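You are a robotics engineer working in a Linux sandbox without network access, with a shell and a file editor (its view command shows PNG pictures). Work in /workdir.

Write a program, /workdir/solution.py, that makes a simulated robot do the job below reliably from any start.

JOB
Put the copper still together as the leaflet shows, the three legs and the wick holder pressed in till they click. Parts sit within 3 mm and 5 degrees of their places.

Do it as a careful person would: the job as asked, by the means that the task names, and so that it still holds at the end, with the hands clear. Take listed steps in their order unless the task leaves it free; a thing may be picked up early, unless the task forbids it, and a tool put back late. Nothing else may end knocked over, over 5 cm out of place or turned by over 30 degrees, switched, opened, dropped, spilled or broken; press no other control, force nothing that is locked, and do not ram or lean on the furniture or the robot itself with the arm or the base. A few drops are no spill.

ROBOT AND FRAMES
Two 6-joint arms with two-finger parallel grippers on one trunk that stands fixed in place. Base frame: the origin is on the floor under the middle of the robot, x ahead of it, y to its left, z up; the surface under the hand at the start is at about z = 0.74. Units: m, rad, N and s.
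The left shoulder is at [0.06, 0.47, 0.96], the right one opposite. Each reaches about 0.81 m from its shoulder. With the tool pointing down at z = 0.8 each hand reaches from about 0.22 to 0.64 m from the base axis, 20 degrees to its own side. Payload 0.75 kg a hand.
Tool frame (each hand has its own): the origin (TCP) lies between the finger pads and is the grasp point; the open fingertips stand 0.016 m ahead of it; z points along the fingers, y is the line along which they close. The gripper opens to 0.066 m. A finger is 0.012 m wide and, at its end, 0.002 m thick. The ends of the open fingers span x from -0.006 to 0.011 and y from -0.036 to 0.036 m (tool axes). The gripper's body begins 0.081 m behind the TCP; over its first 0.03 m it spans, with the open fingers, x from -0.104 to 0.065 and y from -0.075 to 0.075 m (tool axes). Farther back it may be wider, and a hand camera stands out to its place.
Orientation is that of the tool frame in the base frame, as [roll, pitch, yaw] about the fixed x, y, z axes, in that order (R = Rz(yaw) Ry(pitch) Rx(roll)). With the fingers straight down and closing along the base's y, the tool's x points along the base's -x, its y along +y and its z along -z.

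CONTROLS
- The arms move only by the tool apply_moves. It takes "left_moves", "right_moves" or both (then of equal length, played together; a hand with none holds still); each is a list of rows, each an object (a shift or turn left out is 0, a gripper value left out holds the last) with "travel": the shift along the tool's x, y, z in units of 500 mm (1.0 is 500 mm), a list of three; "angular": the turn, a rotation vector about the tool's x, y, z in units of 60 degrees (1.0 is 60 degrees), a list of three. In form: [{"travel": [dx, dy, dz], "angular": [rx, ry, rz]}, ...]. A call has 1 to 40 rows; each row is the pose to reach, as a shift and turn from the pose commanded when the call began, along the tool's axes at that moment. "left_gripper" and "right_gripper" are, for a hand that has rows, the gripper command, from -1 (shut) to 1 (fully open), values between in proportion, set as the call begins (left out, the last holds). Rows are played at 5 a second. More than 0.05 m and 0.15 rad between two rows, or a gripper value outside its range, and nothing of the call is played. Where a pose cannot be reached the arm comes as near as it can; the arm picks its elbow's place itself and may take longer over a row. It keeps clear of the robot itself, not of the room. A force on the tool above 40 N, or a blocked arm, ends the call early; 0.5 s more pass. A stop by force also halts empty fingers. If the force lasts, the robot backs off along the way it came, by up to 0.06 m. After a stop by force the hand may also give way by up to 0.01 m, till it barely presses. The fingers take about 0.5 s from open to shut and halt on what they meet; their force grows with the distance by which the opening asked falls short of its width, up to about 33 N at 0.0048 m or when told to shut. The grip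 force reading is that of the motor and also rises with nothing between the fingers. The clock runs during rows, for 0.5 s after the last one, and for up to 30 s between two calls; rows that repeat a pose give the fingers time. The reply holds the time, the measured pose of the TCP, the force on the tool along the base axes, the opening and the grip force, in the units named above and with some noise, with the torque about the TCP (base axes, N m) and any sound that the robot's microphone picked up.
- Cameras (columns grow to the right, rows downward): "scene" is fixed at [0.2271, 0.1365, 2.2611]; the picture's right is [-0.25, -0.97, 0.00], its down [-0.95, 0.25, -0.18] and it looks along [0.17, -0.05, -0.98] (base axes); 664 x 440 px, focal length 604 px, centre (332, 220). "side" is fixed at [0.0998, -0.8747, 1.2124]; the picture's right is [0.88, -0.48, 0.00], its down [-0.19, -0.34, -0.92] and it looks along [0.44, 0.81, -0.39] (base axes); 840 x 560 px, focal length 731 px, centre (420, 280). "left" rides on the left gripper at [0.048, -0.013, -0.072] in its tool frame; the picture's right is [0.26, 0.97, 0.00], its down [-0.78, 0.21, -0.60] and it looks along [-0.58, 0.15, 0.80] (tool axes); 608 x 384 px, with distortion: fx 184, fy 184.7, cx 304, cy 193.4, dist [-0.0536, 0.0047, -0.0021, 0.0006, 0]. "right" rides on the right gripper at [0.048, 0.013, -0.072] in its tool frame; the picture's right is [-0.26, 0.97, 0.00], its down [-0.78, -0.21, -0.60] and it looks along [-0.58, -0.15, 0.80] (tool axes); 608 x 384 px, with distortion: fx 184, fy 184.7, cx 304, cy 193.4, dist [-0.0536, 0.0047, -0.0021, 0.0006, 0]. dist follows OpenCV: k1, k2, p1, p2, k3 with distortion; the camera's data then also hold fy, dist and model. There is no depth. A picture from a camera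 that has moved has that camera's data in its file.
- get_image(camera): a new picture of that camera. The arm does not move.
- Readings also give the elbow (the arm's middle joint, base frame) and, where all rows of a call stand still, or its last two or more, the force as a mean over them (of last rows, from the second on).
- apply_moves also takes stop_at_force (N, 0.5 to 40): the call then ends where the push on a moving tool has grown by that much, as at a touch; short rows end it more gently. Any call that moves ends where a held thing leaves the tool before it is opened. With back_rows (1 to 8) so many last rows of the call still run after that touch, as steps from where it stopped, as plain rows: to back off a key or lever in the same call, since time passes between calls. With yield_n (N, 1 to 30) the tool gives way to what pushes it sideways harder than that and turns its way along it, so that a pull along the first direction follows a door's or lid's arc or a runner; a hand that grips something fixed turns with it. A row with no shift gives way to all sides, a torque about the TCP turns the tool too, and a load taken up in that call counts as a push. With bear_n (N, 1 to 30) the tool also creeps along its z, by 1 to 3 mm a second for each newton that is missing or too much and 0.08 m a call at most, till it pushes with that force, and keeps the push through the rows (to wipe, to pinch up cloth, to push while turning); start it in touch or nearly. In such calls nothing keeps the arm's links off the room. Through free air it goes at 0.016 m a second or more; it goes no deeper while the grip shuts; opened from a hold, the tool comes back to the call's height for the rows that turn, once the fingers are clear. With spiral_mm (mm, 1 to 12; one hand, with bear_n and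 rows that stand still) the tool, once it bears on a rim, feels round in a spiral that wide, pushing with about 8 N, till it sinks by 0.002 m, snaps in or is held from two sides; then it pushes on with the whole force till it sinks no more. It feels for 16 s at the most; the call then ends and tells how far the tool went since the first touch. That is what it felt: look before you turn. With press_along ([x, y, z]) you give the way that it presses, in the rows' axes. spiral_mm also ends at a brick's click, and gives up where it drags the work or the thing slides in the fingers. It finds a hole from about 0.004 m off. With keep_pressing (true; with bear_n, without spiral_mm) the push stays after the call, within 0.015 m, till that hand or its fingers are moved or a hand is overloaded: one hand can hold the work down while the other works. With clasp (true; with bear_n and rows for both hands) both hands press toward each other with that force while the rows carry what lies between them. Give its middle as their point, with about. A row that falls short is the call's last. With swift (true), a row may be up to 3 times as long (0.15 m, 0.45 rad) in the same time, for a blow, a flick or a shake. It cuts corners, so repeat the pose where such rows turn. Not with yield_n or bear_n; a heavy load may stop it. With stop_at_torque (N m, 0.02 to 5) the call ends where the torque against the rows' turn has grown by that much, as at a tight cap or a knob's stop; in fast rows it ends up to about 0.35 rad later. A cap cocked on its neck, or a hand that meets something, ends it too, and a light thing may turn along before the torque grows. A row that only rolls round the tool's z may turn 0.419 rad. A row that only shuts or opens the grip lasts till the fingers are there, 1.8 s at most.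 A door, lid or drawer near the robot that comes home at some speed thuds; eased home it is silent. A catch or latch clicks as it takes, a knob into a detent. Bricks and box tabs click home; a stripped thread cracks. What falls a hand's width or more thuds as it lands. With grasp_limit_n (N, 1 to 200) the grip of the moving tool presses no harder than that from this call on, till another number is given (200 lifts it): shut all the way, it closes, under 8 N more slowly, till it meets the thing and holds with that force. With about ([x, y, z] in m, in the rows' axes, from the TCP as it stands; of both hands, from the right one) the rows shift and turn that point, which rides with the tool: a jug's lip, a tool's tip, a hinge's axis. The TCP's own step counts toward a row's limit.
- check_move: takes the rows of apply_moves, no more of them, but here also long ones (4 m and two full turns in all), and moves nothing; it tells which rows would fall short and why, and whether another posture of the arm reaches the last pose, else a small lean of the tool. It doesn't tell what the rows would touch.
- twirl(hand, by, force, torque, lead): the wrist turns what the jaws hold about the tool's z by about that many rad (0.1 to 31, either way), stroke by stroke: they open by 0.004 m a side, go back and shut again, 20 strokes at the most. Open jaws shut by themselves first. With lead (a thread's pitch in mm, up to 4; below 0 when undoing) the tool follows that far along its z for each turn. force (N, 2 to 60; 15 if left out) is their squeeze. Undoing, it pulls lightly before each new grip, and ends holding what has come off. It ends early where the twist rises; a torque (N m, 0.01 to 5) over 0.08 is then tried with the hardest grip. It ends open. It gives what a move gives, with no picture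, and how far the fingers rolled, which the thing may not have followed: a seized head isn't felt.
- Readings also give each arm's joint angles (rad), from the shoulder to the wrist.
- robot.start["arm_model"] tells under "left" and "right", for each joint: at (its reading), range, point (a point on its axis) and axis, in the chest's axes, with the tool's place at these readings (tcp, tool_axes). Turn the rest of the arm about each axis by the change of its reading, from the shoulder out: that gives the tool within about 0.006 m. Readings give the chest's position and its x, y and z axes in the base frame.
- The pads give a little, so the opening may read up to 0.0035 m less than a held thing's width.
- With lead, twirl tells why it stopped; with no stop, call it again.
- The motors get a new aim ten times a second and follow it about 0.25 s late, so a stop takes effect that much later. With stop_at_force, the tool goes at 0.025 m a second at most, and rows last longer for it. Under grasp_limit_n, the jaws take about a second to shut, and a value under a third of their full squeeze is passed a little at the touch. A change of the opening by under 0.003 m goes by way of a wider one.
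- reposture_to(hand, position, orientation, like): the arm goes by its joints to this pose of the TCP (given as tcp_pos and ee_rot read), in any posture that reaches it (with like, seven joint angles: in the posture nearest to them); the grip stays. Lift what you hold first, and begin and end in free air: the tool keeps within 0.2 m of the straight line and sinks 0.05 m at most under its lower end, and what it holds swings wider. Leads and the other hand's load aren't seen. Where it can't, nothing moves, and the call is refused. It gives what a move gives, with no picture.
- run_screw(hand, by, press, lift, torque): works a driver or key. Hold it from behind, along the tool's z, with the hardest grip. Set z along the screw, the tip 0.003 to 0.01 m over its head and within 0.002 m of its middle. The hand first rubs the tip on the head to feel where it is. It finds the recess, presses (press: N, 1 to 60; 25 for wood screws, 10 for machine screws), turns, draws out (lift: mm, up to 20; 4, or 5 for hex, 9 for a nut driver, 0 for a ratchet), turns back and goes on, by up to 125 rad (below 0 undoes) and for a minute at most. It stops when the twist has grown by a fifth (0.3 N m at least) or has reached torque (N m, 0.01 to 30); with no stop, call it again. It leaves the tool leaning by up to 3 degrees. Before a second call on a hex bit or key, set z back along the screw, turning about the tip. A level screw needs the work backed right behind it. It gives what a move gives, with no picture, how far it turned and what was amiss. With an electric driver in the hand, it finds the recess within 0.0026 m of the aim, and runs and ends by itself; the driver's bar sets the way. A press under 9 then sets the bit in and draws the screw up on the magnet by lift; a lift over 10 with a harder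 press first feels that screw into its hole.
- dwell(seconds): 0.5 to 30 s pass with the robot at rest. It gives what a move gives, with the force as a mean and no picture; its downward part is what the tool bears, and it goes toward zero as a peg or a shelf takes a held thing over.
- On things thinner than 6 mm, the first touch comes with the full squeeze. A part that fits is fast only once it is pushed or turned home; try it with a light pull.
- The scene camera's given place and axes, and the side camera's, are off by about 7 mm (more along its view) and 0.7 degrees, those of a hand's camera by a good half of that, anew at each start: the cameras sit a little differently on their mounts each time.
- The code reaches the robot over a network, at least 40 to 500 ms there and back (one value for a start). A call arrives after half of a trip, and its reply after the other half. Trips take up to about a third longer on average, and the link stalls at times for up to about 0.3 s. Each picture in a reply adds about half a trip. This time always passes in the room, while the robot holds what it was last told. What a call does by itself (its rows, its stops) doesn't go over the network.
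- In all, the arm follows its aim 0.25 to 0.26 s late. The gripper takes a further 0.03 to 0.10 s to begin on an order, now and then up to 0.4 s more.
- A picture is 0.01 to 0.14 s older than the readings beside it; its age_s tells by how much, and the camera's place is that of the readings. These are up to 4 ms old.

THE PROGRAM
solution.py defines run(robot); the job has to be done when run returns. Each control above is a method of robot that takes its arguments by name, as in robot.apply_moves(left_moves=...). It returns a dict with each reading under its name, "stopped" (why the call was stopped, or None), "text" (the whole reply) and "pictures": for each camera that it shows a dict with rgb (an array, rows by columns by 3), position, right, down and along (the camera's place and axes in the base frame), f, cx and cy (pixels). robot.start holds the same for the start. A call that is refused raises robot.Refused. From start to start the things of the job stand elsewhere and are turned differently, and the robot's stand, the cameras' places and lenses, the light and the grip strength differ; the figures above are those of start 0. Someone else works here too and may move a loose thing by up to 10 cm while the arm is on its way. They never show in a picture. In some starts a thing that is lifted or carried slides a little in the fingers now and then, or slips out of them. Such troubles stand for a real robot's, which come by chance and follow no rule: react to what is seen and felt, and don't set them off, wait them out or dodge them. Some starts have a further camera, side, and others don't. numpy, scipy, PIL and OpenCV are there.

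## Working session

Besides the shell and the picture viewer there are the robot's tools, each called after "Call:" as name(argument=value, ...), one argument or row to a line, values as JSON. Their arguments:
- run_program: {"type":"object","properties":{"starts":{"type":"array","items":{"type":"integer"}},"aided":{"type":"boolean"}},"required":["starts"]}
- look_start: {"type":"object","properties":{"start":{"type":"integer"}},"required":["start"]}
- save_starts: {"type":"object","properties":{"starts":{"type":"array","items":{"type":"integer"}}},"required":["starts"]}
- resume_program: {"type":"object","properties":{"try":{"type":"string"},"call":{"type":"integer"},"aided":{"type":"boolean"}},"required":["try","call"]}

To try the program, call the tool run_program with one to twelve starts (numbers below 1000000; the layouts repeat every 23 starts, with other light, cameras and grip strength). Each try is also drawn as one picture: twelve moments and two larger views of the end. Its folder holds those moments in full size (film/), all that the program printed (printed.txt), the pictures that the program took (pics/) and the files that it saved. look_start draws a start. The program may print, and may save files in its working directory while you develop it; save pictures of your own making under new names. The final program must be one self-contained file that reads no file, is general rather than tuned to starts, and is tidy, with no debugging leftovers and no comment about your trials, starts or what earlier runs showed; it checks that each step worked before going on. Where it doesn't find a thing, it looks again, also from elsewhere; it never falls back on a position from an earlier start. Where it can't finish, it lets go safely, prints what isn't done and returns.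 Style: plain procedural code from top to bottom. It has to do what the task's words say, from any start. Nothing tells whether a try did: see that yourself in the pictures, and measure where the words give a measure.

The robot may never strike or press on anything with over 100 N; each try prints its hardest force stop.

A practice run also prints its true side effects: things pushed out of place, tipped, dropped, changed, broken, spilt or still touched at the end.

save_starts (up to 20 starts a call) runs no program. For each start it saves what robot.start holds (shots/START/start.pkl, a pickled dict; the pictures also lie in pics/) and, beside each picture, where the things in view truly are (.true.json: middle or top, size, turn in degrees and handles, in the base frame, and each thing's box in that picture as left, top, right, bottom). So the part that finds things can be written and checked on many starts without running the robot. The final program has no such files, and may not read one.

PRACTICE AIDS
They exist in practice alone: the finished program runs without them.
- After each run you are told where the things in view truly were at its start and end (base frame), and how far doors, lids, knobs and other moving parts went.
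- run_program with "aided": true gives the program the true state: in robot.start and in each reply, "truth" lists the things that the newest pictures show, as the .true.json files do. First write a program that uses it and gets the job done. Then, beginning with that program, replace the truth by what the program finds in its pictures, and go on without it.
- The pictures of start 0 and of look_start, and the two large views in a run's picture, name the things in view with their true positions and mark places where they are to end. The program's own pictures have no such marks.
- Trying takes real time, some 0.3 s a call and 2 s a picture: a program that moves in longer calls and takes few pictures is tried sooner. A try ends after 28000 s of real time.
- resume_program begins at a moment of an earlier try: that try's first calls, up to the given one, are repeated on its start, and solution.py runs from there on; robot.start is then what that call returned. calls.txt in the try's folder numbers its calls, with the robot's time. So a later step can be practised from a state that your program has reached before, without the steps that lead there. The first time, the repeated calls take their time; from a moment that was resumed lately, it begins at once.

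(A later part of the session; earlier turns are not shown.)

```bash
cd /workdir; cat src/f_plan.py
```

```text
# ---------------------------------------------------------------- room to move

CELL, CORNER, MARGINS = 0.002, np.array([-0.14, -0.9]), np.float32([2, 6, 10, 18, 34]) * np.float32(MM)
# The very tips are left off, so that they may come down on the table.
FINGER_SKIN = np.minimum(np.vstack([skin(FINGERS[1][:1], 0.006), skin(FINGERS[1][1:2], 0.012)]), [1, 1, 0.0143])
GRIPPER_SKIN, LIMB_SKIN, TRUNK_SKIN = skin(GRIPPER + HOUSING, 0.016), skin(LIMB, 0.03), skin(TRUNK, 0.004)
LEVERS = np.array([0.5, 0.5, 0.4, 0.15, 0.2, 0.1])
HOME = {'left': np.array([-0.5, -0.6, 2.05, 0, 1.4, 0]), 'right': np.array([0.5, -0.6, 2.05, 0, 1.4, 0])}


def hand_skin(opening, load=None):
    """Points on the gripper, and on what it holds, in the tool's frame."""
    finger = FINGER_SKIN + Y * opening / 2
    carried = [apply(POSE[load], skin(SOLIDS[load], 0.008))] if load else []
    return np.vstack([finger, finger * [1, -1, 1], GRIPPER_SKIN, *carried])


def arm_skin(hand, q, points):
    fore = POSE[hand + ' root'] @ links(q)[1]
    return np.concatenate([apply(tool_at(hand, q), points), apply(fore, LIMB_SKIN)], -2)


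def cells(P):
    i, j = np.moveaxis(((P[..., :2] - CORNER) / CELL).astype(int), -1, 0)
    return np.clip(i, 0, 599), np.clip(j, 0, 899)


def heights(without=(), arm=None, postures=(), opening=0.066):
    """Maps of how high everything stands, each widened by one of the margins. An arm may count too, in some postures."""
    top, disc = np.full((600, 900), TABLE, np.float32), cv2.getStructuringElement(cv2.MORPH_ELLIPSE, (5, 5))
    for q in postures:
        upper = POSE[arm + ' root'] @ links(q)[0] @ frame(R=swing(Z, unit(UPPER_ARM)))
        P = np.vstack([arm_skin(arm, q, hand_skin(opening, None if held(arm) in without else held(arm))), apply(upper, LIMB_SKIN)])
        np.maximum.at(top, cells(P), np.float32(P[:, 2] + 0.01))
    top = cv2.dilate(top, np.ones((15, 15)))
    standing = [name for name in things() if name not in without and PARENT[name] not in HANDS]
    P = np.vstack([TRUNK_SKIN] + [apply(world(name), SKIN[name]) for name in standing])
    np.maximum.at(top, cells(P), np.float32(P[:, 2]))
    maps = [cv2.dilate(top, np.ones((3, 3)))]
    for growth in np.diff(MARGINS):
        maps.append(cv2.dilate(maps[-1], disc, iterations=round(growth / 2 / CELL)))
    return cv2.merge(maps)


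def clearance(maps, hand, q, points):
    """For each posture, how far the arm stays above or beside all that is in the maps."""
    gaps = [np.zeros(0)]
    for k in range(0, len(q), 50):
        P = arm_skin(hand, q[k:k + 50], points)
        room = np.minimum(np.float32(P[..., 2:]) - maps[cells(P)], MARGINS)
        gaps.append(np.maximum.reduce(list(np.moveaxis(room, -1, 0))).min(1))
    return np.concatenate(gaps)


def strain(q):
    """How awkward postures are: twisted, stretched or near a limit."""
    tight = np.maximum(0, 1 - np.minimum(q - LOWEST, HIGHEST - q) / [0.3, 0.1, 0.4, 0.5, 0.3, 0.4])
    return np.where(allowed(q), (q[..., 3] / 1.6) ** 2 + (q[..., 5] / 2.2) ** 2 + 2 * np.sum(tight ** 2, -1), np.inf)


def stride(hand, q):
    """The length of each step between postures, with turns counted at 0.3 m."""
    T = tool_at(hand, q)
    turn = np.arccos(np.clip((np.sum(T[1:, :3, :3] * T[:-1, :3, :3], (1, 2)) - 1) / 2, -1, 1))
    return np.maximum(np.linalg.norm(np.diff(T[:, :3, 3], axis=0), axis=1), 0.3 * turn)


def raised(hand, q, rise):
    """A posture that much higher up, drawn in where the arm doesn't reach straight above."""
    T = frame(Z * rise) @ tool_at(hand, q)
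    drawn_in = q - np.eye(6)[1] * rise / np.linalg.norm((T - SHOULDER[hand])[:2, 3])
    return next((up for up in (reach(hand, T), drawn_in, (q + drawn_in) / 2) if allowed(up)), q)


def within_bench():
    """A map of how far places lie inside the outline of the trays and the base, where the table is sure to be."""
    floors = np.vstack([apply(world(floor), SKIN[floor]) for floor in FLOORS if floor in POSE])
    between = cv2.fillConvexPoly(np.zeros((600, 900), np.uint8), cv2.convexHull(np.int32(cells(floors)[::-1]).T.copy()), 1)
    return (cv2.distanceTransform(between, cv2.DIST_L2, 5) - cv2.distanceTransform(1 - between, cv2.DIST_L2, 5)) * CELL


def steps_along(corners):
    """Postures at short steps along a way with these corners, and the leg that each is on."""
    leg, u = spread(np.ceil(np.abs(np.diff(corners, axis=0)) @ LEVERS / 0.02 + 1e-6).astype(int))
    return corners[leg] + u[:, None] * np.diff(corners, axis=0)[leg], leg


def low_way(hand, goal, maps, points, needed):
    """The corners of a way that carries a part low over the bench and round other things rather than over them.
    It is the cheapest one through a lattice of places along, beside and above the straight line."""
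    name, start = held(hand), JOINTS[hand]
    load = POSE[name] @ frame(MIDDLE[name])
    a, b = apply(tool_at(hand, np.array([start, goal])), load[:3, 3])
    last = 1 + int(max(np.linalg.norm((b - a)[:2]), 0.2 * np.abs(goal - start)[3:].max()) / 0.03)
    nodes = np.vstack([[0, 0, 0], [last, 0, (b - a)[2] / 0.025], np.mgrid[:last + 1, -5:6, -5:14].reshape(3, -1).T])
    u = nodes[:, :1] / last
    T = tool_at(hand, start + u * (goal - start)) @ load
    T[:, :3, 3] = a + u * (b - a) * [1, 1, 0] + 0.03 * nodes[:, 1:2] * unit(cross(Z, b - a)) + 0.025 * nodes[:, 2:] * Z
    q = reach(hand, T @ inv(load))
    q[:, 3:] = np.clip(q[:, 3:], LOWEST[3:] + 0.01, HIGHEST[3:] - 0.01)
    keep = 2 + np.flatnonzero(allowed(q[2:]) & (T[2:, 2, 3] > TABLE + 0.03) & (T[2:, 2, 3] < max(a[2], b[2]) + 0.15))
    gap = clearance(maps, hand, q[keep], points)
    keep, gap = (x[gap > np.minimum(needed(q[keep]), 0.018) - 0.001] for x in (keep, gap))
    q, nodes, gap = np.vstack([start, goal, q[keep]]), nodes[[0, 1, *keep]], np.r_[0.02, 0.02, gap]
    P = apply(tool_at(hand, q), load[:3, 3])
    cost = (1 + 30 * (P[:, 2] - TABLE - SIZE[name] / 2) + 4 * (maps[cells(P)][:, -1] > TABLE + 0.03)
            + 10 * np.clip(0.4 - within_bench()[cells(P)] / 0.1, 0, 1) + 250 * (MARGINS[-1] - gap))
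    i, j = KDTree(nodes).query_pairs(1.8, output_type='ndarray').T
    i, j = (k[np.abs(q[i] - q[j]).max(1) < 0.5] for k in (i, j))
    weights = (np.linalg.norm((q[i] - q[j]) * LEVERS, axis=1) + 1e-4) * (cost[i] + cost[j])
    for _ in range(12):
        onward, way = dijkstra(csr_matrix((weights, (i, j)), (len(q),) * 2), False, 1, True)[1], [0]
        while onward[way[-1]] >= 0:
            way.append(onward[way[-1]])
        if way[-1] != 1:
            return []
        postures, leg = steps_along(q[way])
        tight = leg[clearance(maps, hand, postures, points) < np.minimum(needed(postures), 0.018) - 0.001]
        if len(tight) == 0:
            break
        for k in np.unique(tight):
            weights[(i == min(way[k:k + 2])) & (j == max(way[k:k + 2]))] *= 20
    return [q[way]]


def plain_ways(hand, goal):
    """The corners of ways that rise, swing over and come down, the shortest first."""
    ways = []
    for first in (0, 0.04, 0.09, 0.16, 0.25):
        for last in (0, 0.04, 0.09, 0.16, 0.25):
            a, b = raised(hand, JOINTS[hand], first), raised(hand, goal, last)
            drawn_in = np.r_[(a + b)[:1] / 2, HOME[hand][1:3], (a + b)[3:] / 2]
            for via in ([], [raised(hand, (a + b) / 2, 0.08)], [drawn_in], [np.r_[a[:1], drawn_in[1:]], np.r_[b[:1], drawn_in[1:]]]):
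                ways.append(np.array([JOINTS[hand], a, *via, b, goal]))
    return sorted(ways, key=lambda corners: np.sum(np.abs(np.diff(corners, axis=0)) @ LEVERS))


def find_way(hand, goal):
    """Postures along a free way to a goal, spaced by the room there is; None if there is no such way."""
    maps = heights((), other(hand), [JOINTS[other(hand)]])
    start, points = JOINTS[hand], hand_skin(OPENING[hand], held(hand))
    if not np.isfinite(goal).all():
        return None
    cramped = min(0.002, clearance(heights(), hand, start[None], points)[0])
    ends = np.maximum(clearance(maps, hand, np.array([start, goal]), points), [cramped, 0.002])

    def needed(q):
        apart = tool_at(hand, q)[:, None, :3, 3] - tool_at(hand, np.array([start, goal]))[:, :3, 3]
        return np.min(ends + 0.25 * np.linalg.norm(apart, axis=2), 1)

    low, best = low_way(hand, goal, maps, points, needed) if held(hand) else [], (0.45, None)
    for k, corners in enumerate(low + plain_ways(hand, goal)):
        q = np.vstack([start, steps_along(corners)[0], goal])
        gap, need = clearance(maps, hand, q, points), needed(q)
        room = np.min(np.where(gap >= need - 0.001, 1, (gap + 0.006) / np.clip(need + 0.006, 0.006, 0.04)))
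        if room > best[0]:
            best = room, (q, gap)
        if room > (0.55 if k < len(low) else 0.99):
            break
    if best[1] is None:
        return None
    q, gap = best[1]
    rows = np.r_[0, np.cumsum(stride(hand, q) / np.clip(np.minimum(gap[1:], gap[:-1]) + 0.004, 0.012, 0.036) + 1e-6)]
    at_rows = rows[-1] * (1 - (1 - np.linspace(0, 1, int(rows[-1] * 1.15) + 3)[1:]) ** 1.15)
    return np.stack([np.interp(at_rows, rows, column) for column in q.T], 1)


# ---------------------------------------------------------------- where to look from

def lookouts(hand, point, fars, downs, maps):
    """Postures that show a point clear of the fingers: joints, camera places, how good each is."""
    far, down, bearing, roll = (a.ravel() for a in np.meshgrid(fars, np.radians(downs), np.arange(24) * 15 * DEG, [-0.7, 0, 0.7]))
    T = frame(point) @ about(2, bearing) @ about(1, np.pi - down) @ about(2, roll)
    T[:, :3, 3] -= far[:, None] * T[:, :3, 2]
    q = reach(hand, T @ inv(frame(POSE[hand + ' eye'][:3, 3], rot(-16 * DEG * Y))))
    q, eyes = q[allowed(q)], T[allowed(q), :3, 3]
    gap = clearance(maps, hand, q, hand_skin(0.066, held(hand)))
    merit = 60 * gap - strain(q) - 0.3 * np.abs(q - JOINTS[hand]).max(1)
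    return q[gap > 0.017], eyes[gap > 0.017], merit[gap > 0.017]


def visible(bodies, points, eyes):
    """The share of some points that each eye sees."""
    return np.mean([cast(bodies, p, unit(eyes - p))[0] > np.linalg.norm(eyes - p, axis=1) for p in points], 0)


# ---------------------------------------------------------------- how to hold a part

PINCH = np.array([3.0, 0, 9]) * MM
LEANS = np.r_[0, np.outer([10, 18, 25, 32, 40, 47, 55, 65, 78, 90, 105, 120, 135, 150, 165], [1, -1]).ravel(), 180]
FAR_LEANS = np.outer([40, 44, 48, 52, 56, 60], [1, -1]).ravel()
BACK_LEANS = np.outer([120, 124, 128, 132, 136, 140, 150, 165], [1, -1]).ravel()


def grips_at(site, width, turns=(0,), leans=LEANS, cost=0.0, short=0.0):
    """Tool poses that pinch a part across the z axis of a site, or that much short of it, each with the part's width
    there and a cost."""
    poses = [site @ about(2, turn * DEG) @ about(1, np.pi - lean * DEG) @ frame(-PINCH - short * MM * Z) for turn in turns for lean in leans]
    return [(T, width * MM, cost + 2 * (T[2, 2] + 1)) for T in poses]


def ring_grips(leans, **more):
    return sum((grips_at(at(yaw=a) @ at(43.5, 0, 4), 21, (90, -90), leans, **more) for a in (0, 20, 40, 60, 80, 100)), [])


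def pipe_grips(x, z, slope, **more):
    return grips_at(at(x, 0, z) @ about(1, (90 + slope) * DEG), 11.4, range(0, 360, 15), np.outer([50, 70, 90, 110, 130], [1, -1]).ravel(), **more)


def clear_of(name, grip):
    """Whether the fingers, opened a little, and the gripper's body stay off the part they are to hold."""
    P = apply(grip[0], hand_skin(min(0.066, grip[1] + 0.005)))
    P = P[np.linalg.norm(P - MIDDLE[name], axis=1) < SIZE[name] + 0.01]
    return all(distance(solid, apply(inv(solid['place']), P)).min() > 0.0005 for solid in SOLIDS[name] if solid['hides'])


GRIPS = {'burner': grips_at(at(z=19), 48) + grips_at(at(z=24), 48, leans=FAR_LEANS, cost=1, short=4)
         + grips_at(at(z=38), 22, leans=FAR_LEANS, cost=2, short=1),
         'wick holder': grips_at(at(z=14.5), 23.6) + grips_at(at(z=26.5), 6.8, cost=6)
         + grips_at(at(z=4), 12, leans=BACK_LEANS, cost=9, short=4),
         'burner with wick': grips_at(at(z=19), 48) + grips_at(at(z=24), 48, leans=FAR_LEANS, cost=1, short=4)
         + grips_at(at(z=44.5), 23.6, cost=2),
         **{leg: grips_at(at(z=66), 16) + grips_at(at(z=62), 16, leans=LEANS[9:], cost=0.5, short=3) for leg in LEGS},
         'ring': ring_grips(LEANS[:13]) + ring_grips([0], cost=1, short=3.7) + ring_grips([12, -12], cost=1.5, short=4.9),
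         'pot': grips_at(at(z=63), 56.8),
         'grid': grips_at(at(z=23), 14) + grips_at(at(z=1), 50, leans=LEANS[13:], cost=3),
         'column': grips_at(at(z=33), 56.8),
         'onion head': grips_at(at(z=50), 19) + grips_at(at(z=48), 19, leans=LEANS[13:], cost=1, short=3)
         + grips_at(at(z=3), 50.8, leans=BACK_LEANS, cost=3, short=3),
         'bottle': grips_at(at(z=29), 36) + grips_at(at(z=57), 17.6, cost=0.3),
         'funnel': grips_at(at(z=34), 38) + grips_at(at(z=28.5), 38, leans=BACK_LEANS, cost=1, short=3)
         + grips_at(at(z=4), 8.6, leans=BACK_LEANS, cost=2),
         'bracket': grips_at(at(0, 52, 21), 21.8, (0, 180)) + grips_at(at(0, 52, 21), 21.8, (90, -90), cost=0.3)
         + grips_at(at(0, 52, 24), 30.8, (45, 135, 225, 315), FAR_LEANS, cost=3)
         + grips_at(at(0, 52, 5), 21.8, (90, -90), BACK_LEANS, cost=2)
         + sum((grips_at(at(yaw=a) @ at(0, 32.9, 7.6), 6.2, (0, 180), LEANS[:13], cost=12) for a in (-65, -40, 40, 65)), [])
         + sum((grips_at(at(yaw=a) @ at(0, 32.9, 0), 6.2, (0, 180), BACK_LEANS, cost=12) for a in (-90, -65, 65, 90)), []),
         'cooling pot': grips_at(at(z=65), 57.4),
         'coil': grips_at(at(z=82), 19) + grips_at(at(z=35), 50, cost=3),
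         'pipe': pipe_grips(-8, 47.6, 9.6) + pipe_grips(-42, 49.9, -3.6, cost=1) + pipe_grips(22, 42.5, 9.6, cost=1)
         + pipe_grips(-8, 47.6, 9.6, cost=1, short=3),
         'thermometer': grips_at(at(z=21), 30) + grips_at(at(z=18.5), 30, leans=LEANS[11:], cost=0.3)
         + grips_at(at(z=14.5), 30, leans=BACK_LEANS, cost=1, short=3)}
GRIPS = {name: [np.array(column) for column in zip(*[grip for grip in grips if clear_of(name, grip)])] for name, grips in GRIPS.items()}


def likenesses(name):
    """The turns about its own z that leave a part as it is."""
    count = 36 if name in ROUND else 3 if name == 'ring' else 1
    return about(2, np.arange(count) * 2 * np.pi / count)


def way_out(T):
    """The way up from a grip that keeps a part between the fingers."""
    return unit(Z - T[..., 2:3, 1] * T[..., :3, 1])


def way_up(name):
    """The way to lift a part: straight up, or at a slant if it would take a loose neighbour along."""
    near = [part for part in PARTS if PARENT.get(part, 'lost') is None and np.linalg.norm(centre(part) - centre(name)) < 0.15]

    def room(way):
        P = np.vstack([apply(frame(way * rise) @ world(name), SKIN[name]) for rise in np.arange(1, 7) * 0.008])
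        return min([distance(solid, apply(inv(world(part) @ solid['place']), P)).min()
                    for part in near for solid in SOLIDS[part] if solid['hides']], default=1)

    return Z if name in HOLDERS or room(Z) > 0 else max([Z, *unit(2 * Z + level(np.arange(8) * 45 * DEG))], key=room)


def openings(width):
    """How far to open the fingers about a part, with room to spare and without."""
    return np.minimum(0.066, width + np.array([0.016, 0.008]))


def opening_at(hand, q, name, width):
    """The wider of the two openings, if there is room for it in that posture."""
    wide, narrow = openings(width)
    return wide if clearance(heights([name]), hand, q[None], hand_skin(wide))[0] > 0.003 else narrow


def grip_merits(hand, T, width, maps, rise=0.05):
    """How good tool poses are for coming down to from that high; minus infinity where they won't do."""
    merit, above = np.full(len(T), -np.inf), T.copy()
    above[:, :3, 3] += rise * way_out(T)
    q, over = reach(hand, T), reach(hand, above)
    cost = np.maximum(strain(q), strain(over)) + 10 * (np.abs(q - over).max(1) > 0.8)
    wide, narrow = (hand_skin(opening) for opening in openings(width))
    k = np.flatnonzero(cost < 6)
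    k = k[clearance(maps, hand, q[k], narrow) > 0.0019]
    gap = clearance(maps, hand, (q + over)[k] / 2, narrow)
    merit[k] = np.where(gap > 0.0019, -cost[k] - 0.01 / np.maximum(np.minimum(gap, clearance(maps, hand, q[k], wide)), 0.002), -np.inf)
    return merit


def grip_table(hand, name, pose, maps, rise=0.05, wanted=True):
    """For each grip of a part at a pose: how good it is at best, and the tool's pose in the part's frame for that."""
    poses, widths, _ = GRIPS[name]
    G = likenesses(name) @ poses[:, None]
    T = pose @ G
    merit = np.full(G.shape[:2], -np.inf)
    for width in np.unique(widths):
        k = (T[..., 2, 2] < 0.1) & ((widths == width) & wanted)[:, None]
        if k.any():
            merit[k] = grip_merits(hand, T[k], width, maps, rise)
    return merit.max(1), G[np.arange(len(G)), merit.argmax(1)]


def resting_poses(name, maps, far_from=(), steady=True):
    """Poses in which a part could be put by for a moment, on flat spots with room round them, among the trays and the base."""
    table = np.uint8(within_bench() > -0.025)
    room = np.max([cv2.distanceTransform(table * (np.abs(maps[..., 0] - floor) < 0.003), cv2.DIST_L2, 5)
                   for floor in (TABLE, TABLE + 0.008)], 0) * CELL
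    spots = BENCH[room[cells(BENCH)] > 0.006]
    merit = np.minimum(room[cells(spots)] - SIZE[name], 0.03) - 0.07 * np.linalg.norm(spots - [0.36, 0], axis=1)
    for point in far_from:
        merit[np.linalg.norm(spots - point[:2], axis=1) < 0.19] = -np.inf
    for _ in range(12):
        spot = spots[merit.argmax()]
        merit[np.linalg.norm(spots - spot, axis=1) < 0.06] = -np.inf
        for tilt in [tilt for tilt in [0] * (name != 'pipe' or not steady) + other_rests(name) if tilt < 2.5]:
            for yaw in np.arange(1 if name in ROUND and tilt == 0 else 12) * 30 * DEG:
                pose = frame([*spot, ground(spot) + rest_height(name, tilt)]) @ lying(name, yaw, tilt)
                P = apply(pose, SKIN[name])
                low = P[:, 2] < P[:, 2].min() + 0.011
                if room[cells(P[low])].min() > 0.006 and np.all(P[~low, 2] > maps[cells(P[~low])][:, 2]):
                    yield pose


def grip_tables(name, maps):
    """For each hand, the tables for taking a part from where it is and for putting it on its seat."""
    holder = PARENT[name]
    about_it = heights([name], holder, [JOINTS[holder]], OPENING[holder]) if holder in HANDS else maps
    return ({hand: grip_table(hand, name, squared(world(name)), about_it, wanted=hand != holder) for hand in HANDS},
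            {hand: grip_table(hand, name, seat(name), maps, STEPS[name][2] * MM + 0.022)[0] - GRIPS[name][2] for hand in HANDS})


def detours(name, last, maps):
    """For each hand, how good each grip is for putting a part by where a new one takes it to its seat."""
    merits = {hand: -np.inf for hand in HANDS}
    for pose in list(resting_poses(name, maps))[:60]:
        here = {hand: grip_table(hand, name, pose, maps)[0] for hand in HANDS}
        onward = max((here[hand] + last[hand]).max() for hand in HANDS)
        merits = {hand: np.maximum(merits[hand], here[hand] + onward - 3) for hand in HANDS}
    return merits


def best_of(*choices):
    return max(choices, key=lambda choice: choice[0])


def best_plan(name, first, merits, pose):
    total, hand = max([(first[hand][0] + merits[hand], hand) for hand in HANDS], key=lambda pair: pair[0].max())
    return total.max(), dict(hand=hand, grip=first[hand][1][total.argmax()], width=GRIPS[name][1][total.argmax()], halfway=pose)


def plans_by_table(name, first, last, maps, far_from):
    """Plans to put a part by where a new grip takes it to its seat, or at least does better."""
    for pose in resting_poses(name, maps, far_from):
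        here = {hand: grip_table(hand, name, pose, maps, wanted=np.isfinite(np.maximum(first[hand][0], last[hand])))[0] for hand in HANDS}
        merit, plan = best_plan(name, first, {hand: here[hand] - GRIPS[name][2] / 2 for hand in HANDS}, pose)
        onward = max((here[hand] + last[hand]).max() for hand in HANDS)
        hope = -30 - 10 * angle(pose[:3, 2], Z) - 30 * np.linalg.norm(pose[:2, 3] - [0.36, 0])
        yield merit + max(onward, hope) - 3 - 3 * (name in TOTTERING and pose[2, 2] > 0.99), plan


def plans_by_hand(name, first, last, maps, place):
    """Plans to hold a part out for the other hand, which takes it at another place and from another side."""
    poses, widths, _ = GRIPS[name]
    tips, bodies = (np.linalg.norm(P - P[:, None], axis=2) for P in (apply(poses, PINCH), apply(poses, -0.12 * Z)))
    apart = 300 * np.minimum(tips, 0.06) + 100 * np.minimum(bodies, 0.22)
    tilts = [EYE] if world(name)[2, 2] > -0.5 else about(0, np.radians([-90, 90]))
    for hand in HANDS:
        taker = other(hand)
        for turn in [about(2, yaw) @ tilt for yaw in np.arange(12) * 30 * DEG for tilt in tilts]:
            pose = frame(place) @ turn @ frame(-MIDDLE[name])
            here, grips = grip_table(hand, name, pose, maps, wanted=np.isfinite(first[hand][0]))
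            giving = first[hand][0] + here
            taking = grip_table(taker, name, pose, maps, wanted=np.isfinite(last[taker]))[0] + last[taker]
            promise = giving + np.max(taking + apart, 1)
            for k in [k for k in np.argsort(-promise)[:4] if np.isfinite(promise[k])]:
                held_out = heights([name], hand, [reach(hand, pose @ grips[k])], widths[k])
                onward = grip_table(taker, name, pose, held_out, wanted=np.isfinite(taking))[0] + last[taker]
                plan = dict(hand=hand, grip=first[hand][1][k], width=widths[k], halfway=pose @ grips[k] @ inv(first[hand][1][k]))
                yield giving[k] + onward.max() - 6, dict(plan, held_out=True)


def plan_carry(name, far_from=()):
    """How to take a part to its seat, or else halfway: to a pose from which a new grip does better, or far from
    some points. Gives the hand, its pose in the part's frame, the width there and that halfway pose, or None."""
    maps, held_out = heights([name]), PARENT[name] in HANDS
    first, last = grip_tables(name, maps)
    best = best_plan(name, first, last, None) if len(far_from) == 0 else (-np.inf, None)
    if best[0] < (-40 if held_out else -9) and any(np.isfinite(first[hand][0]).any() for hand in HANDS):
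        for choice in plans_by_table(name, first, last, maps, far_from):
            best = best_of(best, choice)
            if best[0] > -8:
                break
        for place in MEETING_PLACES if name in HANDED and not held_out and len(far_from) == 0 else ():
            if best[0] < -15 - 10 * (place is not MEETING_PLACES[0]):
                best = best_of(best, *plans_by_hand(name, first, last, maps, place))
            if best[0] < -35:
                best = best_of(best, *plans_by_hand(name, first, detours(name, last, maps), maps, place))
    trace('plan', name, best[1] and best[1]['hand'], best[0], best[1] and best[1]['halfway'] is not None and best[1]['halfway'][:3, 2:].T.ravel() * 100)
    return best[1] if np.isfinite(best[0]) else None


def in_the_way(name):
    """The fewest loose parts without which the hands would get at a part and at its seat."""
    def free(gone):
        first, last = grip_tables(name, heights([name, *gone]))
        return max(first[hand][0].max() for hand in HANDS) + max(last[hand].max() for hand in HANDS) > -np.inf

    gone = [part for part in PARTS if part != name and PARENT.get(part, 'lost') is None]
    if not free(gone):
        return []
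    for part in sorted(gone, key=lambda part: (part not in HOLDERS, -np.linalg.norm(centre(part) - centre(name)))):
        if free(set(gone) - {part}):
            gone.remove(part)
    return gone


# ---------------------------------------------------------------- the leaflet's steps: what each part sits on, where, how deep

STEPS = {'burner': ('base', at(*POT_AXIS, 16.8), 5.4), 'wick holder': ('burner', at(z=30), 8),
         **{leg: ('base', at(*POT_AXIS + hole, 11), 11.2) for leg, hole in zip(LEGS, LEG_HOLES)},
         'ring': ('base', at(*POT_AXIS, 89.2), 9), 'pot': ('ring', at(z=-2.7), 7.7), 'grid': ('pot', at(z=54.4), 15.6),
         'column': ('pot', at(z=60), 10), 'onion head': ('column', at(z=35.4), 10.6),
         'bottle': ('base', at(*COOLER_AXIS, 17), 5.2), 'funnel': ('bottle', at(z=46.5), 13.5),
         'bracket': ('base', at(*COOLER_AXIS, 140.6), 33.4), 'cooling pot': ('bracket', at(z=-36.3), 43.9),
         'coil': ('cooling pot', at(z=14.4), 63.6), 'pipe': ('coil', at(-72.5, 0, 78.5), 9.5),
         'thermometer': ('pipe', at(-72.5, 0, 56.1), 13.7)}
HANDED, MEETING_PLACES = ('grid', 'funnel', 'bracket', 'pipe'), ((0.35, 0, 0.95), (0.3, 0, 1.07))
CLICKING = {'wick holder': 0.005, **dict.fromkeys(LEGS, 0.003)}  # and from how high they are pressed in
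TOTTERING = ('wick holder', 'funnel', 'cooling pot', 'thermometer', *LEGS)
FEET = {name: np.zeros((1, 3)) for name in PARTS}
FEET.update(ring=np.c_[LEG_HOLES, np.zeros(3)] * MM, bracket=np.array([[0, 52, 0], [0, 26, 0]]) * MM,
            pipe=np.array([[-72.5, 0, 27.7], [72.5, 0, 0]]) * MM)


def squared(T, within=4):
    """A pose set upright if it is so within some degrees."""
    return T if angle(T[:3, 2], Z) > within * DEG else frame(T[:3, 3], swing(T[:3, 2], Z) @ T[:3, :3])


def seat(name):
    """Where a part belongs, on its support as that stands now. The pipe spans from the onion head to the coil."""
    support, place, _ = STEPS[name]
    if name == 'pipe':
        head, coil = apply(world('onion head'), Z * 0.053), apply(world('coil'), Z * 0.088)
        return frame((head + coil) / 2 - Z * 0.0234) @ about(2, heading(coil - head))
    return squared(world(support) @ place, 90)
```

```bash
cd /workdir; cat tools/v.py; cat tools/core.py; cat src/b_shapes.py | head -110
```

```text
# v.py RUN[:name[:size_mm]] pics...  (a-b ranges; negative = before fit)
from core import *
a=sys.argv[1].split(':');R=readlog(a[0]);ims=[];lab=[]
ids=[j for x in sys.argv[2:] for j in (range(int(x.split('-')[0]),int(x.split('-')[1])+1) if '-' in x[1:] else [int(x)])]
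for i in ids:
    v=atpic(R,abs(i),i>0);lab.append(f"{i} {v['eye'][0]}")
    ims.append(drawn(v) if len(a)<2 else drawn(v,scale=400,box=(centre(a[1]),float(a[2] if len(a)>2 else 130)*MM)))
mont(ims,(3 if len(ims)>4 else 2) if len(a)<2 else 4,'v/a.png',608 if len(a)<2 else 400,lab)
import sys,pickle,json,glob,time,os
sys.path[:0]=['/workdir/tools']
import ctypes;_c=ctypes.CDLL(None);_c.mallopt(-3,1<<25);_c.mallopt(-1,1<<28)
from geo import pics,load
from mont import mont
for f in sorted(glob.glob('/workdir/src/[a-h]_*.py')): exec(compile(open(f).read(),f,'exec'))
np.set_printoptions(precision=2,suppress=True,linewidth=170)
from scipy.spatial.transform import Rotation
FULL={'still base':'base','spirit burner':'burner','pot ring':'ring','copper pot':'pot','herb grid':'grid','herb column':'column','onion head':'onion head','catch bottle':'bottle','porcelain funnel':'funnel','cooler bracket':'bracket','cooling pot':'cooling pot','cooling coil':'coil','swan neck pipe':'pipe','thermometer':'thermometer','wick holder':'wick holder','stand leg':'first leg'}
def true_pose(t):
    n=FULL[t['name']];T=frame(t['centre'],rot(Z*np.radians(t['yaw'])))
    return T@frame([0,-0.0135 if n=='bracket' else 0,-t['size'][2]/2])
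def drawn(view,names=None,scale=1,gamma=0.8,bodies=None,box=None):
    v=posed(view);B=bodies or scenery(v);names=[n for n in (names or things()) if n in B and (n not in SOLIDS or in_sight(v,B,n))]
    im=(255*(v['rgb'][...,::-1]/255)**gamma).astype(np.uint8);o=np.zeros(2)
    if box is not None:
        c,size=box;u=project(v,c);r=max(12,size/2/np.linalg.norm(c-v['T'][:3,3])*v['f'][0]/max(0.5,unit(c-v['T'][:3,3])@v['T'][:3,2]));n=scale;s=n/(2*r);f=-1 if v['T'][2,1]>0 else 1
        M=np.array([[s*f,0,n/2-s*f*u[0]],[0,s*f,n/2-s*f*u[1]]]);sz=(n,n)
    else: M=np.array([[scale,0,(scale-1)/2],[0,scale,(scale-1)/2]],float);sz=tuple((v['size']*scale).astype(int))
    im=cv2.warpAffine(im,M,sz,flags=cv2.INTER_CUBIC)
    if names:
        for u in edges_in(v,B,names,3)[1]@M[:,:2].T+M[:,2]: cv2.circle(im,(int(u[0]*16),int(u[1]*16)),14,(255,60,0),-1,cv2.LINE_AA,4)
    return im
MOUNT={'left':frame([.0483,-.0128,-.0727],rot([-.5437,-.4187,1.2642])),'right':frame([.0482,.0129,-.0724],rot([-.4481,-.5824,1.7593]))}
def boot(r):
    POSE.clear();PARENT.clear();SLOT.clear();COV[:]=0
    for h in HANDS:
        enter(h+' root',SHOULDER[h],(5,2,1.5),(0.3,0.6,0.1));enter(h+' joints',np.zeros(6),(12,8,8),(1.8,1.5,2.2),h+' root')
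        enter(h+' flange',EYE,1,0.4,h+' joints');enter(h,EYE,0.35,0.08,h+' flange');enter(h+' eye',MOUNT[h],(3,3,4.5),0.3,h)
    setr(r)
def setr(r):
    for h in HANDS:
        JOINTS[h]=joints_for(inv(SHOULDER[h])@frame(r[h+'_tcp_pos'],Rotation.from_euler('xyz',r[h+'_ee_rot']).as_matrix()));OPENING[h]=r[h+'_opening']
def logview(p):
    setr(p['r'])
    if p['cam'] in HANDS: JOINTS[p['cam']]=joints_for(inv(SHOULDER[p['cam']])@camera_pose(p)@inv(MOUNT[p['cam']]))
    return make_view(p['cam'],p)
def sd(name,rel=None,point=None):
    B=basis(name)-basis(rel);c=centre(name) if point is None and name in SOLIDS else (world(name)[:3,3] if point is None else point)
    B=adjoint(frame(-c))@B;return np.sqrt(np.diag(B@COV@B.T))*([1000]*3+[57.3]*3)
def short(d): return ' '.join(f"{k[:7]}:{v:.2f}" for k,v in d.items())
def trace(*a): print(*a)
def rundir(r): return sorted(glob.glob(f'/workdir/runs/{r}' if '_' in r else f'/workdir/runs/*_start{r}'))[-1]
def readlog(r):
    d=rundir(r);L=[]
    with open(d+'/log.pkl','rb') as f:
        while 1:
            try: L.append(pickle.load(f))
            except Exception: break
    V={l[2]['id']:l for l in L if l[0]=='view'};F={l[2]:l for l in L if l[0]=='fit'}
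    return dict(dir=d,L=L,V=V,F=F)
PLAIN=[t['burner'] for t in (SOLIDS,SKIN,MIDDLE,SIZE,GRIPS)]
def restore(st):
    for k in ('POSE','PARENT','SLOT','JOINTS','OPENING','AIM','BIAS','MISSES'): globals()[k].clear();globals()[k].update(st.get(k,{}))
    for t,o in zip((SOLIDS,SKIN,MIDDLE,SIZE,GRIPS),PLAIN): t['burner']=t['burner with wick'] if 'wick holder' in st.get('DONE',()) and 'wick holder' not in POSE else o
    n=len(st['COV']);COV[:]=0;COV[:n,:n]=st['COV']
def getview(R,i): return dict(R['V'][i][2],rgb=np.ascontiguousarray(cv2.imread(f"{R['dir']}/v{i:03d}.png")[...,::-1]))
def atpic(R,i,after=True):
    restore(R['V'][i][3]);k=[j for j in R['F'] if i<=j<=i+1]
    if after and k: POSE.clear();POSE.update(R['F'][min(k)][3]);PARENT.update(R['F'][min(k)][4])
    return getview(R,i)
def atstep(r,name,k=0):
    R=readlog(r);l=[l for l in R['L'] if l[0]=='step' and l[2]==name][k];restore(l[3]);DONE.clear();DONE.update(l[3].get('DONE',()));return R,l


# ---------------------------------------------------------------- the kit, in mm

def square(x, y, half, zs, stuff):
    return block((x - half, x + half), (y - half, y + half), zs, stuff)


def finger(side):
    """One finger in the tool's frame with the grip shut; its inner face slopes away from the tip."""
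    def face(x, z, off=0.0):
        return x, side * (0.2 + 0.093 * (16 - z) + off), z

    tip = [face(8.8, 16), face(-1.4, 16)]
    back = [face(8.8, 16, 1), (18.5, side * 20.1, -30)]
    root = [(x, side * y, z) for x, z in ((20, -40), (25, -44), (27.5, -50), (26.5, -57), (20, -85), (-22, -85), (-24, -55))
            for y in (6, 26)]
    return [hull(tip + back + [face(-1.4, 16, 1), face(19.5, -38), face(-24.3, -50), (19.5, side * 23, -38),
                               (-24.3, side * 26, -50), face(-24, -60), face(20, -60)], DARK, drawn=False),
            hull(root, DARK, drawn=False),
            mark([face(19.5, -38), *tip, face(-24.3, -50)], -side * Y),
            mark([face(10.7, -42), face(2.6, -2.1), face(-15.2, -53)], -side * Y), mark(back, X)]


POT_AXIS, COOLER_AXIS, BASE_TOP = np.array([-65.0, -4.0]), np.array([80.0, -4.0]), 22.2
LEG_HOLES = 44 * level(np.radians([90, 210, 330]))[:, :2]
LEGS = ('first leg', 'second leg', 'third leg')
LEG = [lathe([(0, 0, STEEL), (4.5, 0), (5.5, 1), (5.5, 12.2, GREEN), (8, 12.2), (8, 78), (3.9, 78, STEEL), (3.9, 85.5),
              (2.5, 87), (0, 87)])]
SOLIDS = {
    'base': [block((-135, 135), (-66, 66), (0, BASE_TOP), WALNUT), mouth(*POT_AXIS, BASE_TOP, 24.5),
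             mouth(*COOLER_AXIS, BASE_TOP, 18.6), *[mouth(*POT_AXIS + hole, BASE_TOP, 5.9) for hole in LEG_HOLES],
             square(80, 48, 7.9, (BASE_TOP, 141.3), BRASS), square(80, 48, 4.9, (141.3, 174), BRASS),
             mark([(x, y, BASE_TOP) for x, y in ((-18, -59.2), (52, -59.2), (52, -44.7), (-18, -44.7), (-18, -59.2))])],
    'left tray': [block((-125, 125), (-160, 160), (0, 8), PINE), block((-108, 108), (108, 141.6), (8, 21.8), PINE),
                  mouth(38.2, 125, 21.8, 6.4), mouth(86, 125, 21.8, 3.4),
                  *[block((-111, -1), (y - 2.8, y + 2.8), (8, 16.5), PINE) for y in (-115, -65)]],
    'right tray': [block((-125, 125), (-160, 160), (0, 8), PINE), square(-71.8, 130, 13.8, (8, 49), PINE),
                   square(73.2, 130, 13.8, (8, 21.6), PINE), square(88.1, 50, 21.9, (8, 19.7), PINE),
                   square(80.1, -60, 17.9, (8, 23.9), PINE)],
    'leaflet': [hull([(x, y + k, z) for x in (-214, 214) for y, z in ((0, 3), (153, 260)) for k in (0, 3)], PAPER),
                block((-212, 212), (4, 193), (0, 3), PAPER),
                hull([(x, y, z) for x in (-130, 130) for y, z in ((8, 0), (135, 210), (170, 0))], PAPER, drawn=False)],
    'burner': [lathe([(0, 0, STEEL), (23, 0), (24, 1), (24, 26), (22, 28.4, STEEL), (11, 32.2), (11, 38), (6.3, 38),
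                      (6.3, 26), (0, 26)])],
    'wick holder': [lathe([(0, 0, BRASS), (5, 0), (6, 1), (6, 8.2), (11.8, 8.2), (11.8, 17), (4, 17), (4, 20),
                           (3.4, 20, WHITE), (3.4, 27), (2.4, 28), (0, 28)])],
    'burner with wick': [lathe([(0, 0, STEEL), (23, 0), (24, 1), (24, 26), (22, 28.4, STEEL), (11, 32.2), (11, 38.2, BRASS),
                                (11.8, 38.2), (11.8, 47), (4, 47), (4, 50), (3.4, 50, WHITE), (3.4, 57), (2.4, 58), (0, 58)])],
    **{leg: LEG for leg in LEGS},
    'ring': [lathe([(33, 0, GREEN), (54, 0), (54, 5), (33, 5)]), *[mouth(*hole, 5, 4.5) for hole in LEG_HOLES]],
    'pot': [lathe([(0, 0, COPPER), (30.9, 0), (30.9, 4.3), (39.1, 11), (41.5, 20), (41.7, 29), (40.5, 37), (37, 45),
                   (29.3, 53.5), (28.4, 54, BRASS), (28.4, 70), (26, 70), (26, 55, COPPER), (38, 29), (30, 5), (0, 5)])],
    'grid': [lathe([(0, 0, STEEL), (25, 0), (25, 1.7), (3.3, 1.7), (3.3, 14.8), (7, 14.8), (7, 25), (6, 26), (0, 26)])],
    'column': [lathe([(23, 0, BRASS), (24.8, 0), (25.6, 0.8), (25.6, 9.5, COPPER), (28.4, 9.5), (28.4, 46), (26.5, 46),
                      (26.5, 11.5, BRASS), (23, 9.5)])],
    'onion head': [lathe([(0, 0, BRASS), (24.6, 0), (25.4, 0.8), (25.4, 10.4, COPPER), (29, 10.5), (30.5, 14), (30.9, 20),
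                          (28.9, 26), (23.6, 32), (12.9, 37.5), (9.5, 42.1, BRASS), (9.5, 53), (7.2, 53),
                          (5.1, 51.5), (5.1, 40), (0, 40)])],
    'bottle': [lathe([(0, 0, BROWN), (17, 0), (18, 1), (18, 36), (17.2, 41.5), (8.8, 48.8), (8.8, 60), (6, 60), (6, 45),
                      (0, 45)])],
    'funnel': [lathe([(0, 0, WHITE), (4.3, 0), (4.3, 13.8), (8.4, 14), (19, 27.2), (19, 36), (16.7, 36), (16.7, 28.2),
                      (0, 15)])],
    'bracket': [lathe([(29.8, 0, GREEN), (36, 0), (36, 7.6), (29.8, 7.6)]), square(0, 52, 10.9, (0, 30), GREEN),
                block((-7, 7), (33, 43), (0, 7.6), GREEN, drawn=False),
                mark([(5.2 * a, 52 + 5.2 * b, 30) for a, b in ((1, 1), (1, -1), (-1, -1), (-1, 1), (1, 1))])],
    'cooling pot': [lathe([(0, 0, COPPER), (3.5, 0), (3.5, 9.8), (25.5, 9.8), (28.7, 11.8), (28.7, 44.3, BRASS), (33, 44.3),
                           (33, 47.5), (28.7, 47.5, COPPER), (28.7, 78), (27.5, 78), (27.5, 11.8), (0, 11.8)])],
    'coil': [lathe([(21, 0.4, COPPER), (22, 0.4), (24, 1.4), (25, 3.4), (25, 49.5), (24, 51.5), (22, 52.5), (20, 51.5),
                    (19, 49.5), (19, 3)], plain=23),
             lathe([(0, 68, COPPER), (4, 68, BRASS), (9.5, 72.1), (9.5, 88), (7.2, 88), (5.2, 86.5), (5.2, 74), (0, 74)])],
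    'pipe': [lathe([(0, 27.7, BRASS), (4.5, 27.7), (4.5, 37.4), (8.1, 37.4), (8.1, 39.6), (7.3, 39.6, COPPER), (7.3, 69.8),
                    (4.1, 69.8), (4.1, 58), (0, 58)], at(-72.5)),
             lathe([(0, 0, BRASS), (4.5, 0), (4.5, 9.7), (8.1, 9.7), (8.1, 12), (6.2, 12, COPPER), (6.2, 19), (5.7, 21),
                    (5.7, 29.7), (0, 29.7)], at(72.5)),
             tube((-68.5, 0, 48.2), (-27, 0, 50.8), 5.7, COPPER), tube((-27, 0, 50.8), (68, 0, 34.7), 5.7, COPPER),
             tube((68, 0, 34.7), (72.5, 0, 29.7), 5.7, COPPER)],
    'thermometer': [lathe([(0, 0, STEEL), (2.5, 0), (2.5, 13.9), (15, 13.9), (15, 23, WHITE), (0, 23)])],
}
FURNITURE, FLOORS = ('leaflet', 'left tray', 'right tray'), ('left tray', 'right tray', 'base')
PARTS = [name for name in SOLIDS if name not in ('base', 'burner with wick', *FURNITURE)]
ROUND = [name for name in PARTS if name not in ('ring', 'bracket', 'pipe')]
SKIN = {name: skin(solids, 0.003 if name in PARTS else 0.004) for name, solids in SOLIDS.items()}
MIDDLE = {name: Z * (P[:, 2].min() + P[:, 2].max()) / 2 for name, P in SKIN.items()}
MIDDLE['base'] = Z * BASE_TOP * MM
SIZE = {name: np.linalg.norm(P - MIDDLE[name], axis=1).max() for name, P in SKIN.items()}

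HOLDERS = {'ring': [('left tray', at(-56, -90, 16.5, yaw)) for yaw in range(0, 120, 15)], 'pipe': [('right tray', at(0.7, 130, 11.7))],
           **{leg: [('left tray', at(x, 125, 9.6))] for leg, x in zip(LEGS, (-5, -47, -89))}}
SWATCHES = {COPPER: '78310d a24f1a 7f2b06 5c1b05 ac470d aa5e2a 6e3415 ab6c41 4c0d02 cf996e 2e0601',
            BRASS: '6c3e0f 5f2904 925c0d 804306 9e7220 7f5729 491602 bd9847 bc9f6f f2ebc1 2d1304 2a0801',
            GREEN: '568564 71936f 37371f 827b5e 373017 6c5c37 433415 546143 9eaf9c 2b3e29 292f1c',
            STEEL: 'f8f8f3 cdc5b7 bba882 ae956a c9b99d 988d7a b28f5a 7d6e57 97703d 8b8e89 636052 605139',
            WHITE: 'fdfefb f2ece0 d0c5ad b4a283 87816d 937c5d a8a99c 4f4939 70583c 575548',
            BROWN: '351209 421d11 6a2f1d 2a120b 56351e 4f2a11 3a2114 6a3a29 3d1909 37271a 644436',
            WALNUT: 'b3793a 955c26 ce9352 6c3d17 ac8052 7d532b b58f6a c2a78e e9e1d8 48210a',
            PINE: 'e0c797 ad9a6b fcf6ca a58957 c6b998 fdfdea 745d34 b68c4e 735227 75613e 5d3815 ffffff ffffff ffffff',
            PAPER: 'a1957d cbb7a0 c8c2af b39d7e 776b58 8a7557 7c5e3e 4e402c 46301c 5a2e15'}

FINGERS = {side: finger(side) for side in (1, -1)}
GRIPPER = [block((-28, 28), (-72, 72), (-112, -81), DARK, drawn=False), block((-25, 26), (-60, 60), (-81, -68.5), DARK, drawn=False),
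           block((-104, -28), (-28, 28), (-140, -81), DARK, drawn=False), block((-36, 36), (-36, 36), (-215, -112), DARK, drawn=False)]
HOUSING = [block((25, 66), (-36, 36), (-112, -62), DARK)]
LIMB = [block((-35, 35), (-35, 35), (0, 300), DARK, drawn=False)]
TRUNK = [block((60, 168), (-620, 620), (830, 835), DARK), *[lathe([(0, 990, DARK), (80, 990), (0, 1000)], at(60, y)) for y in (470, -470)]]
```

```bash
cd /workdir; export OPENBLAS_NUM_THREADS=1; python3 tools/v.py 025_start116:grid 177 178 179 180 181 182 203 204 205 206
```

```text
(no output)
```

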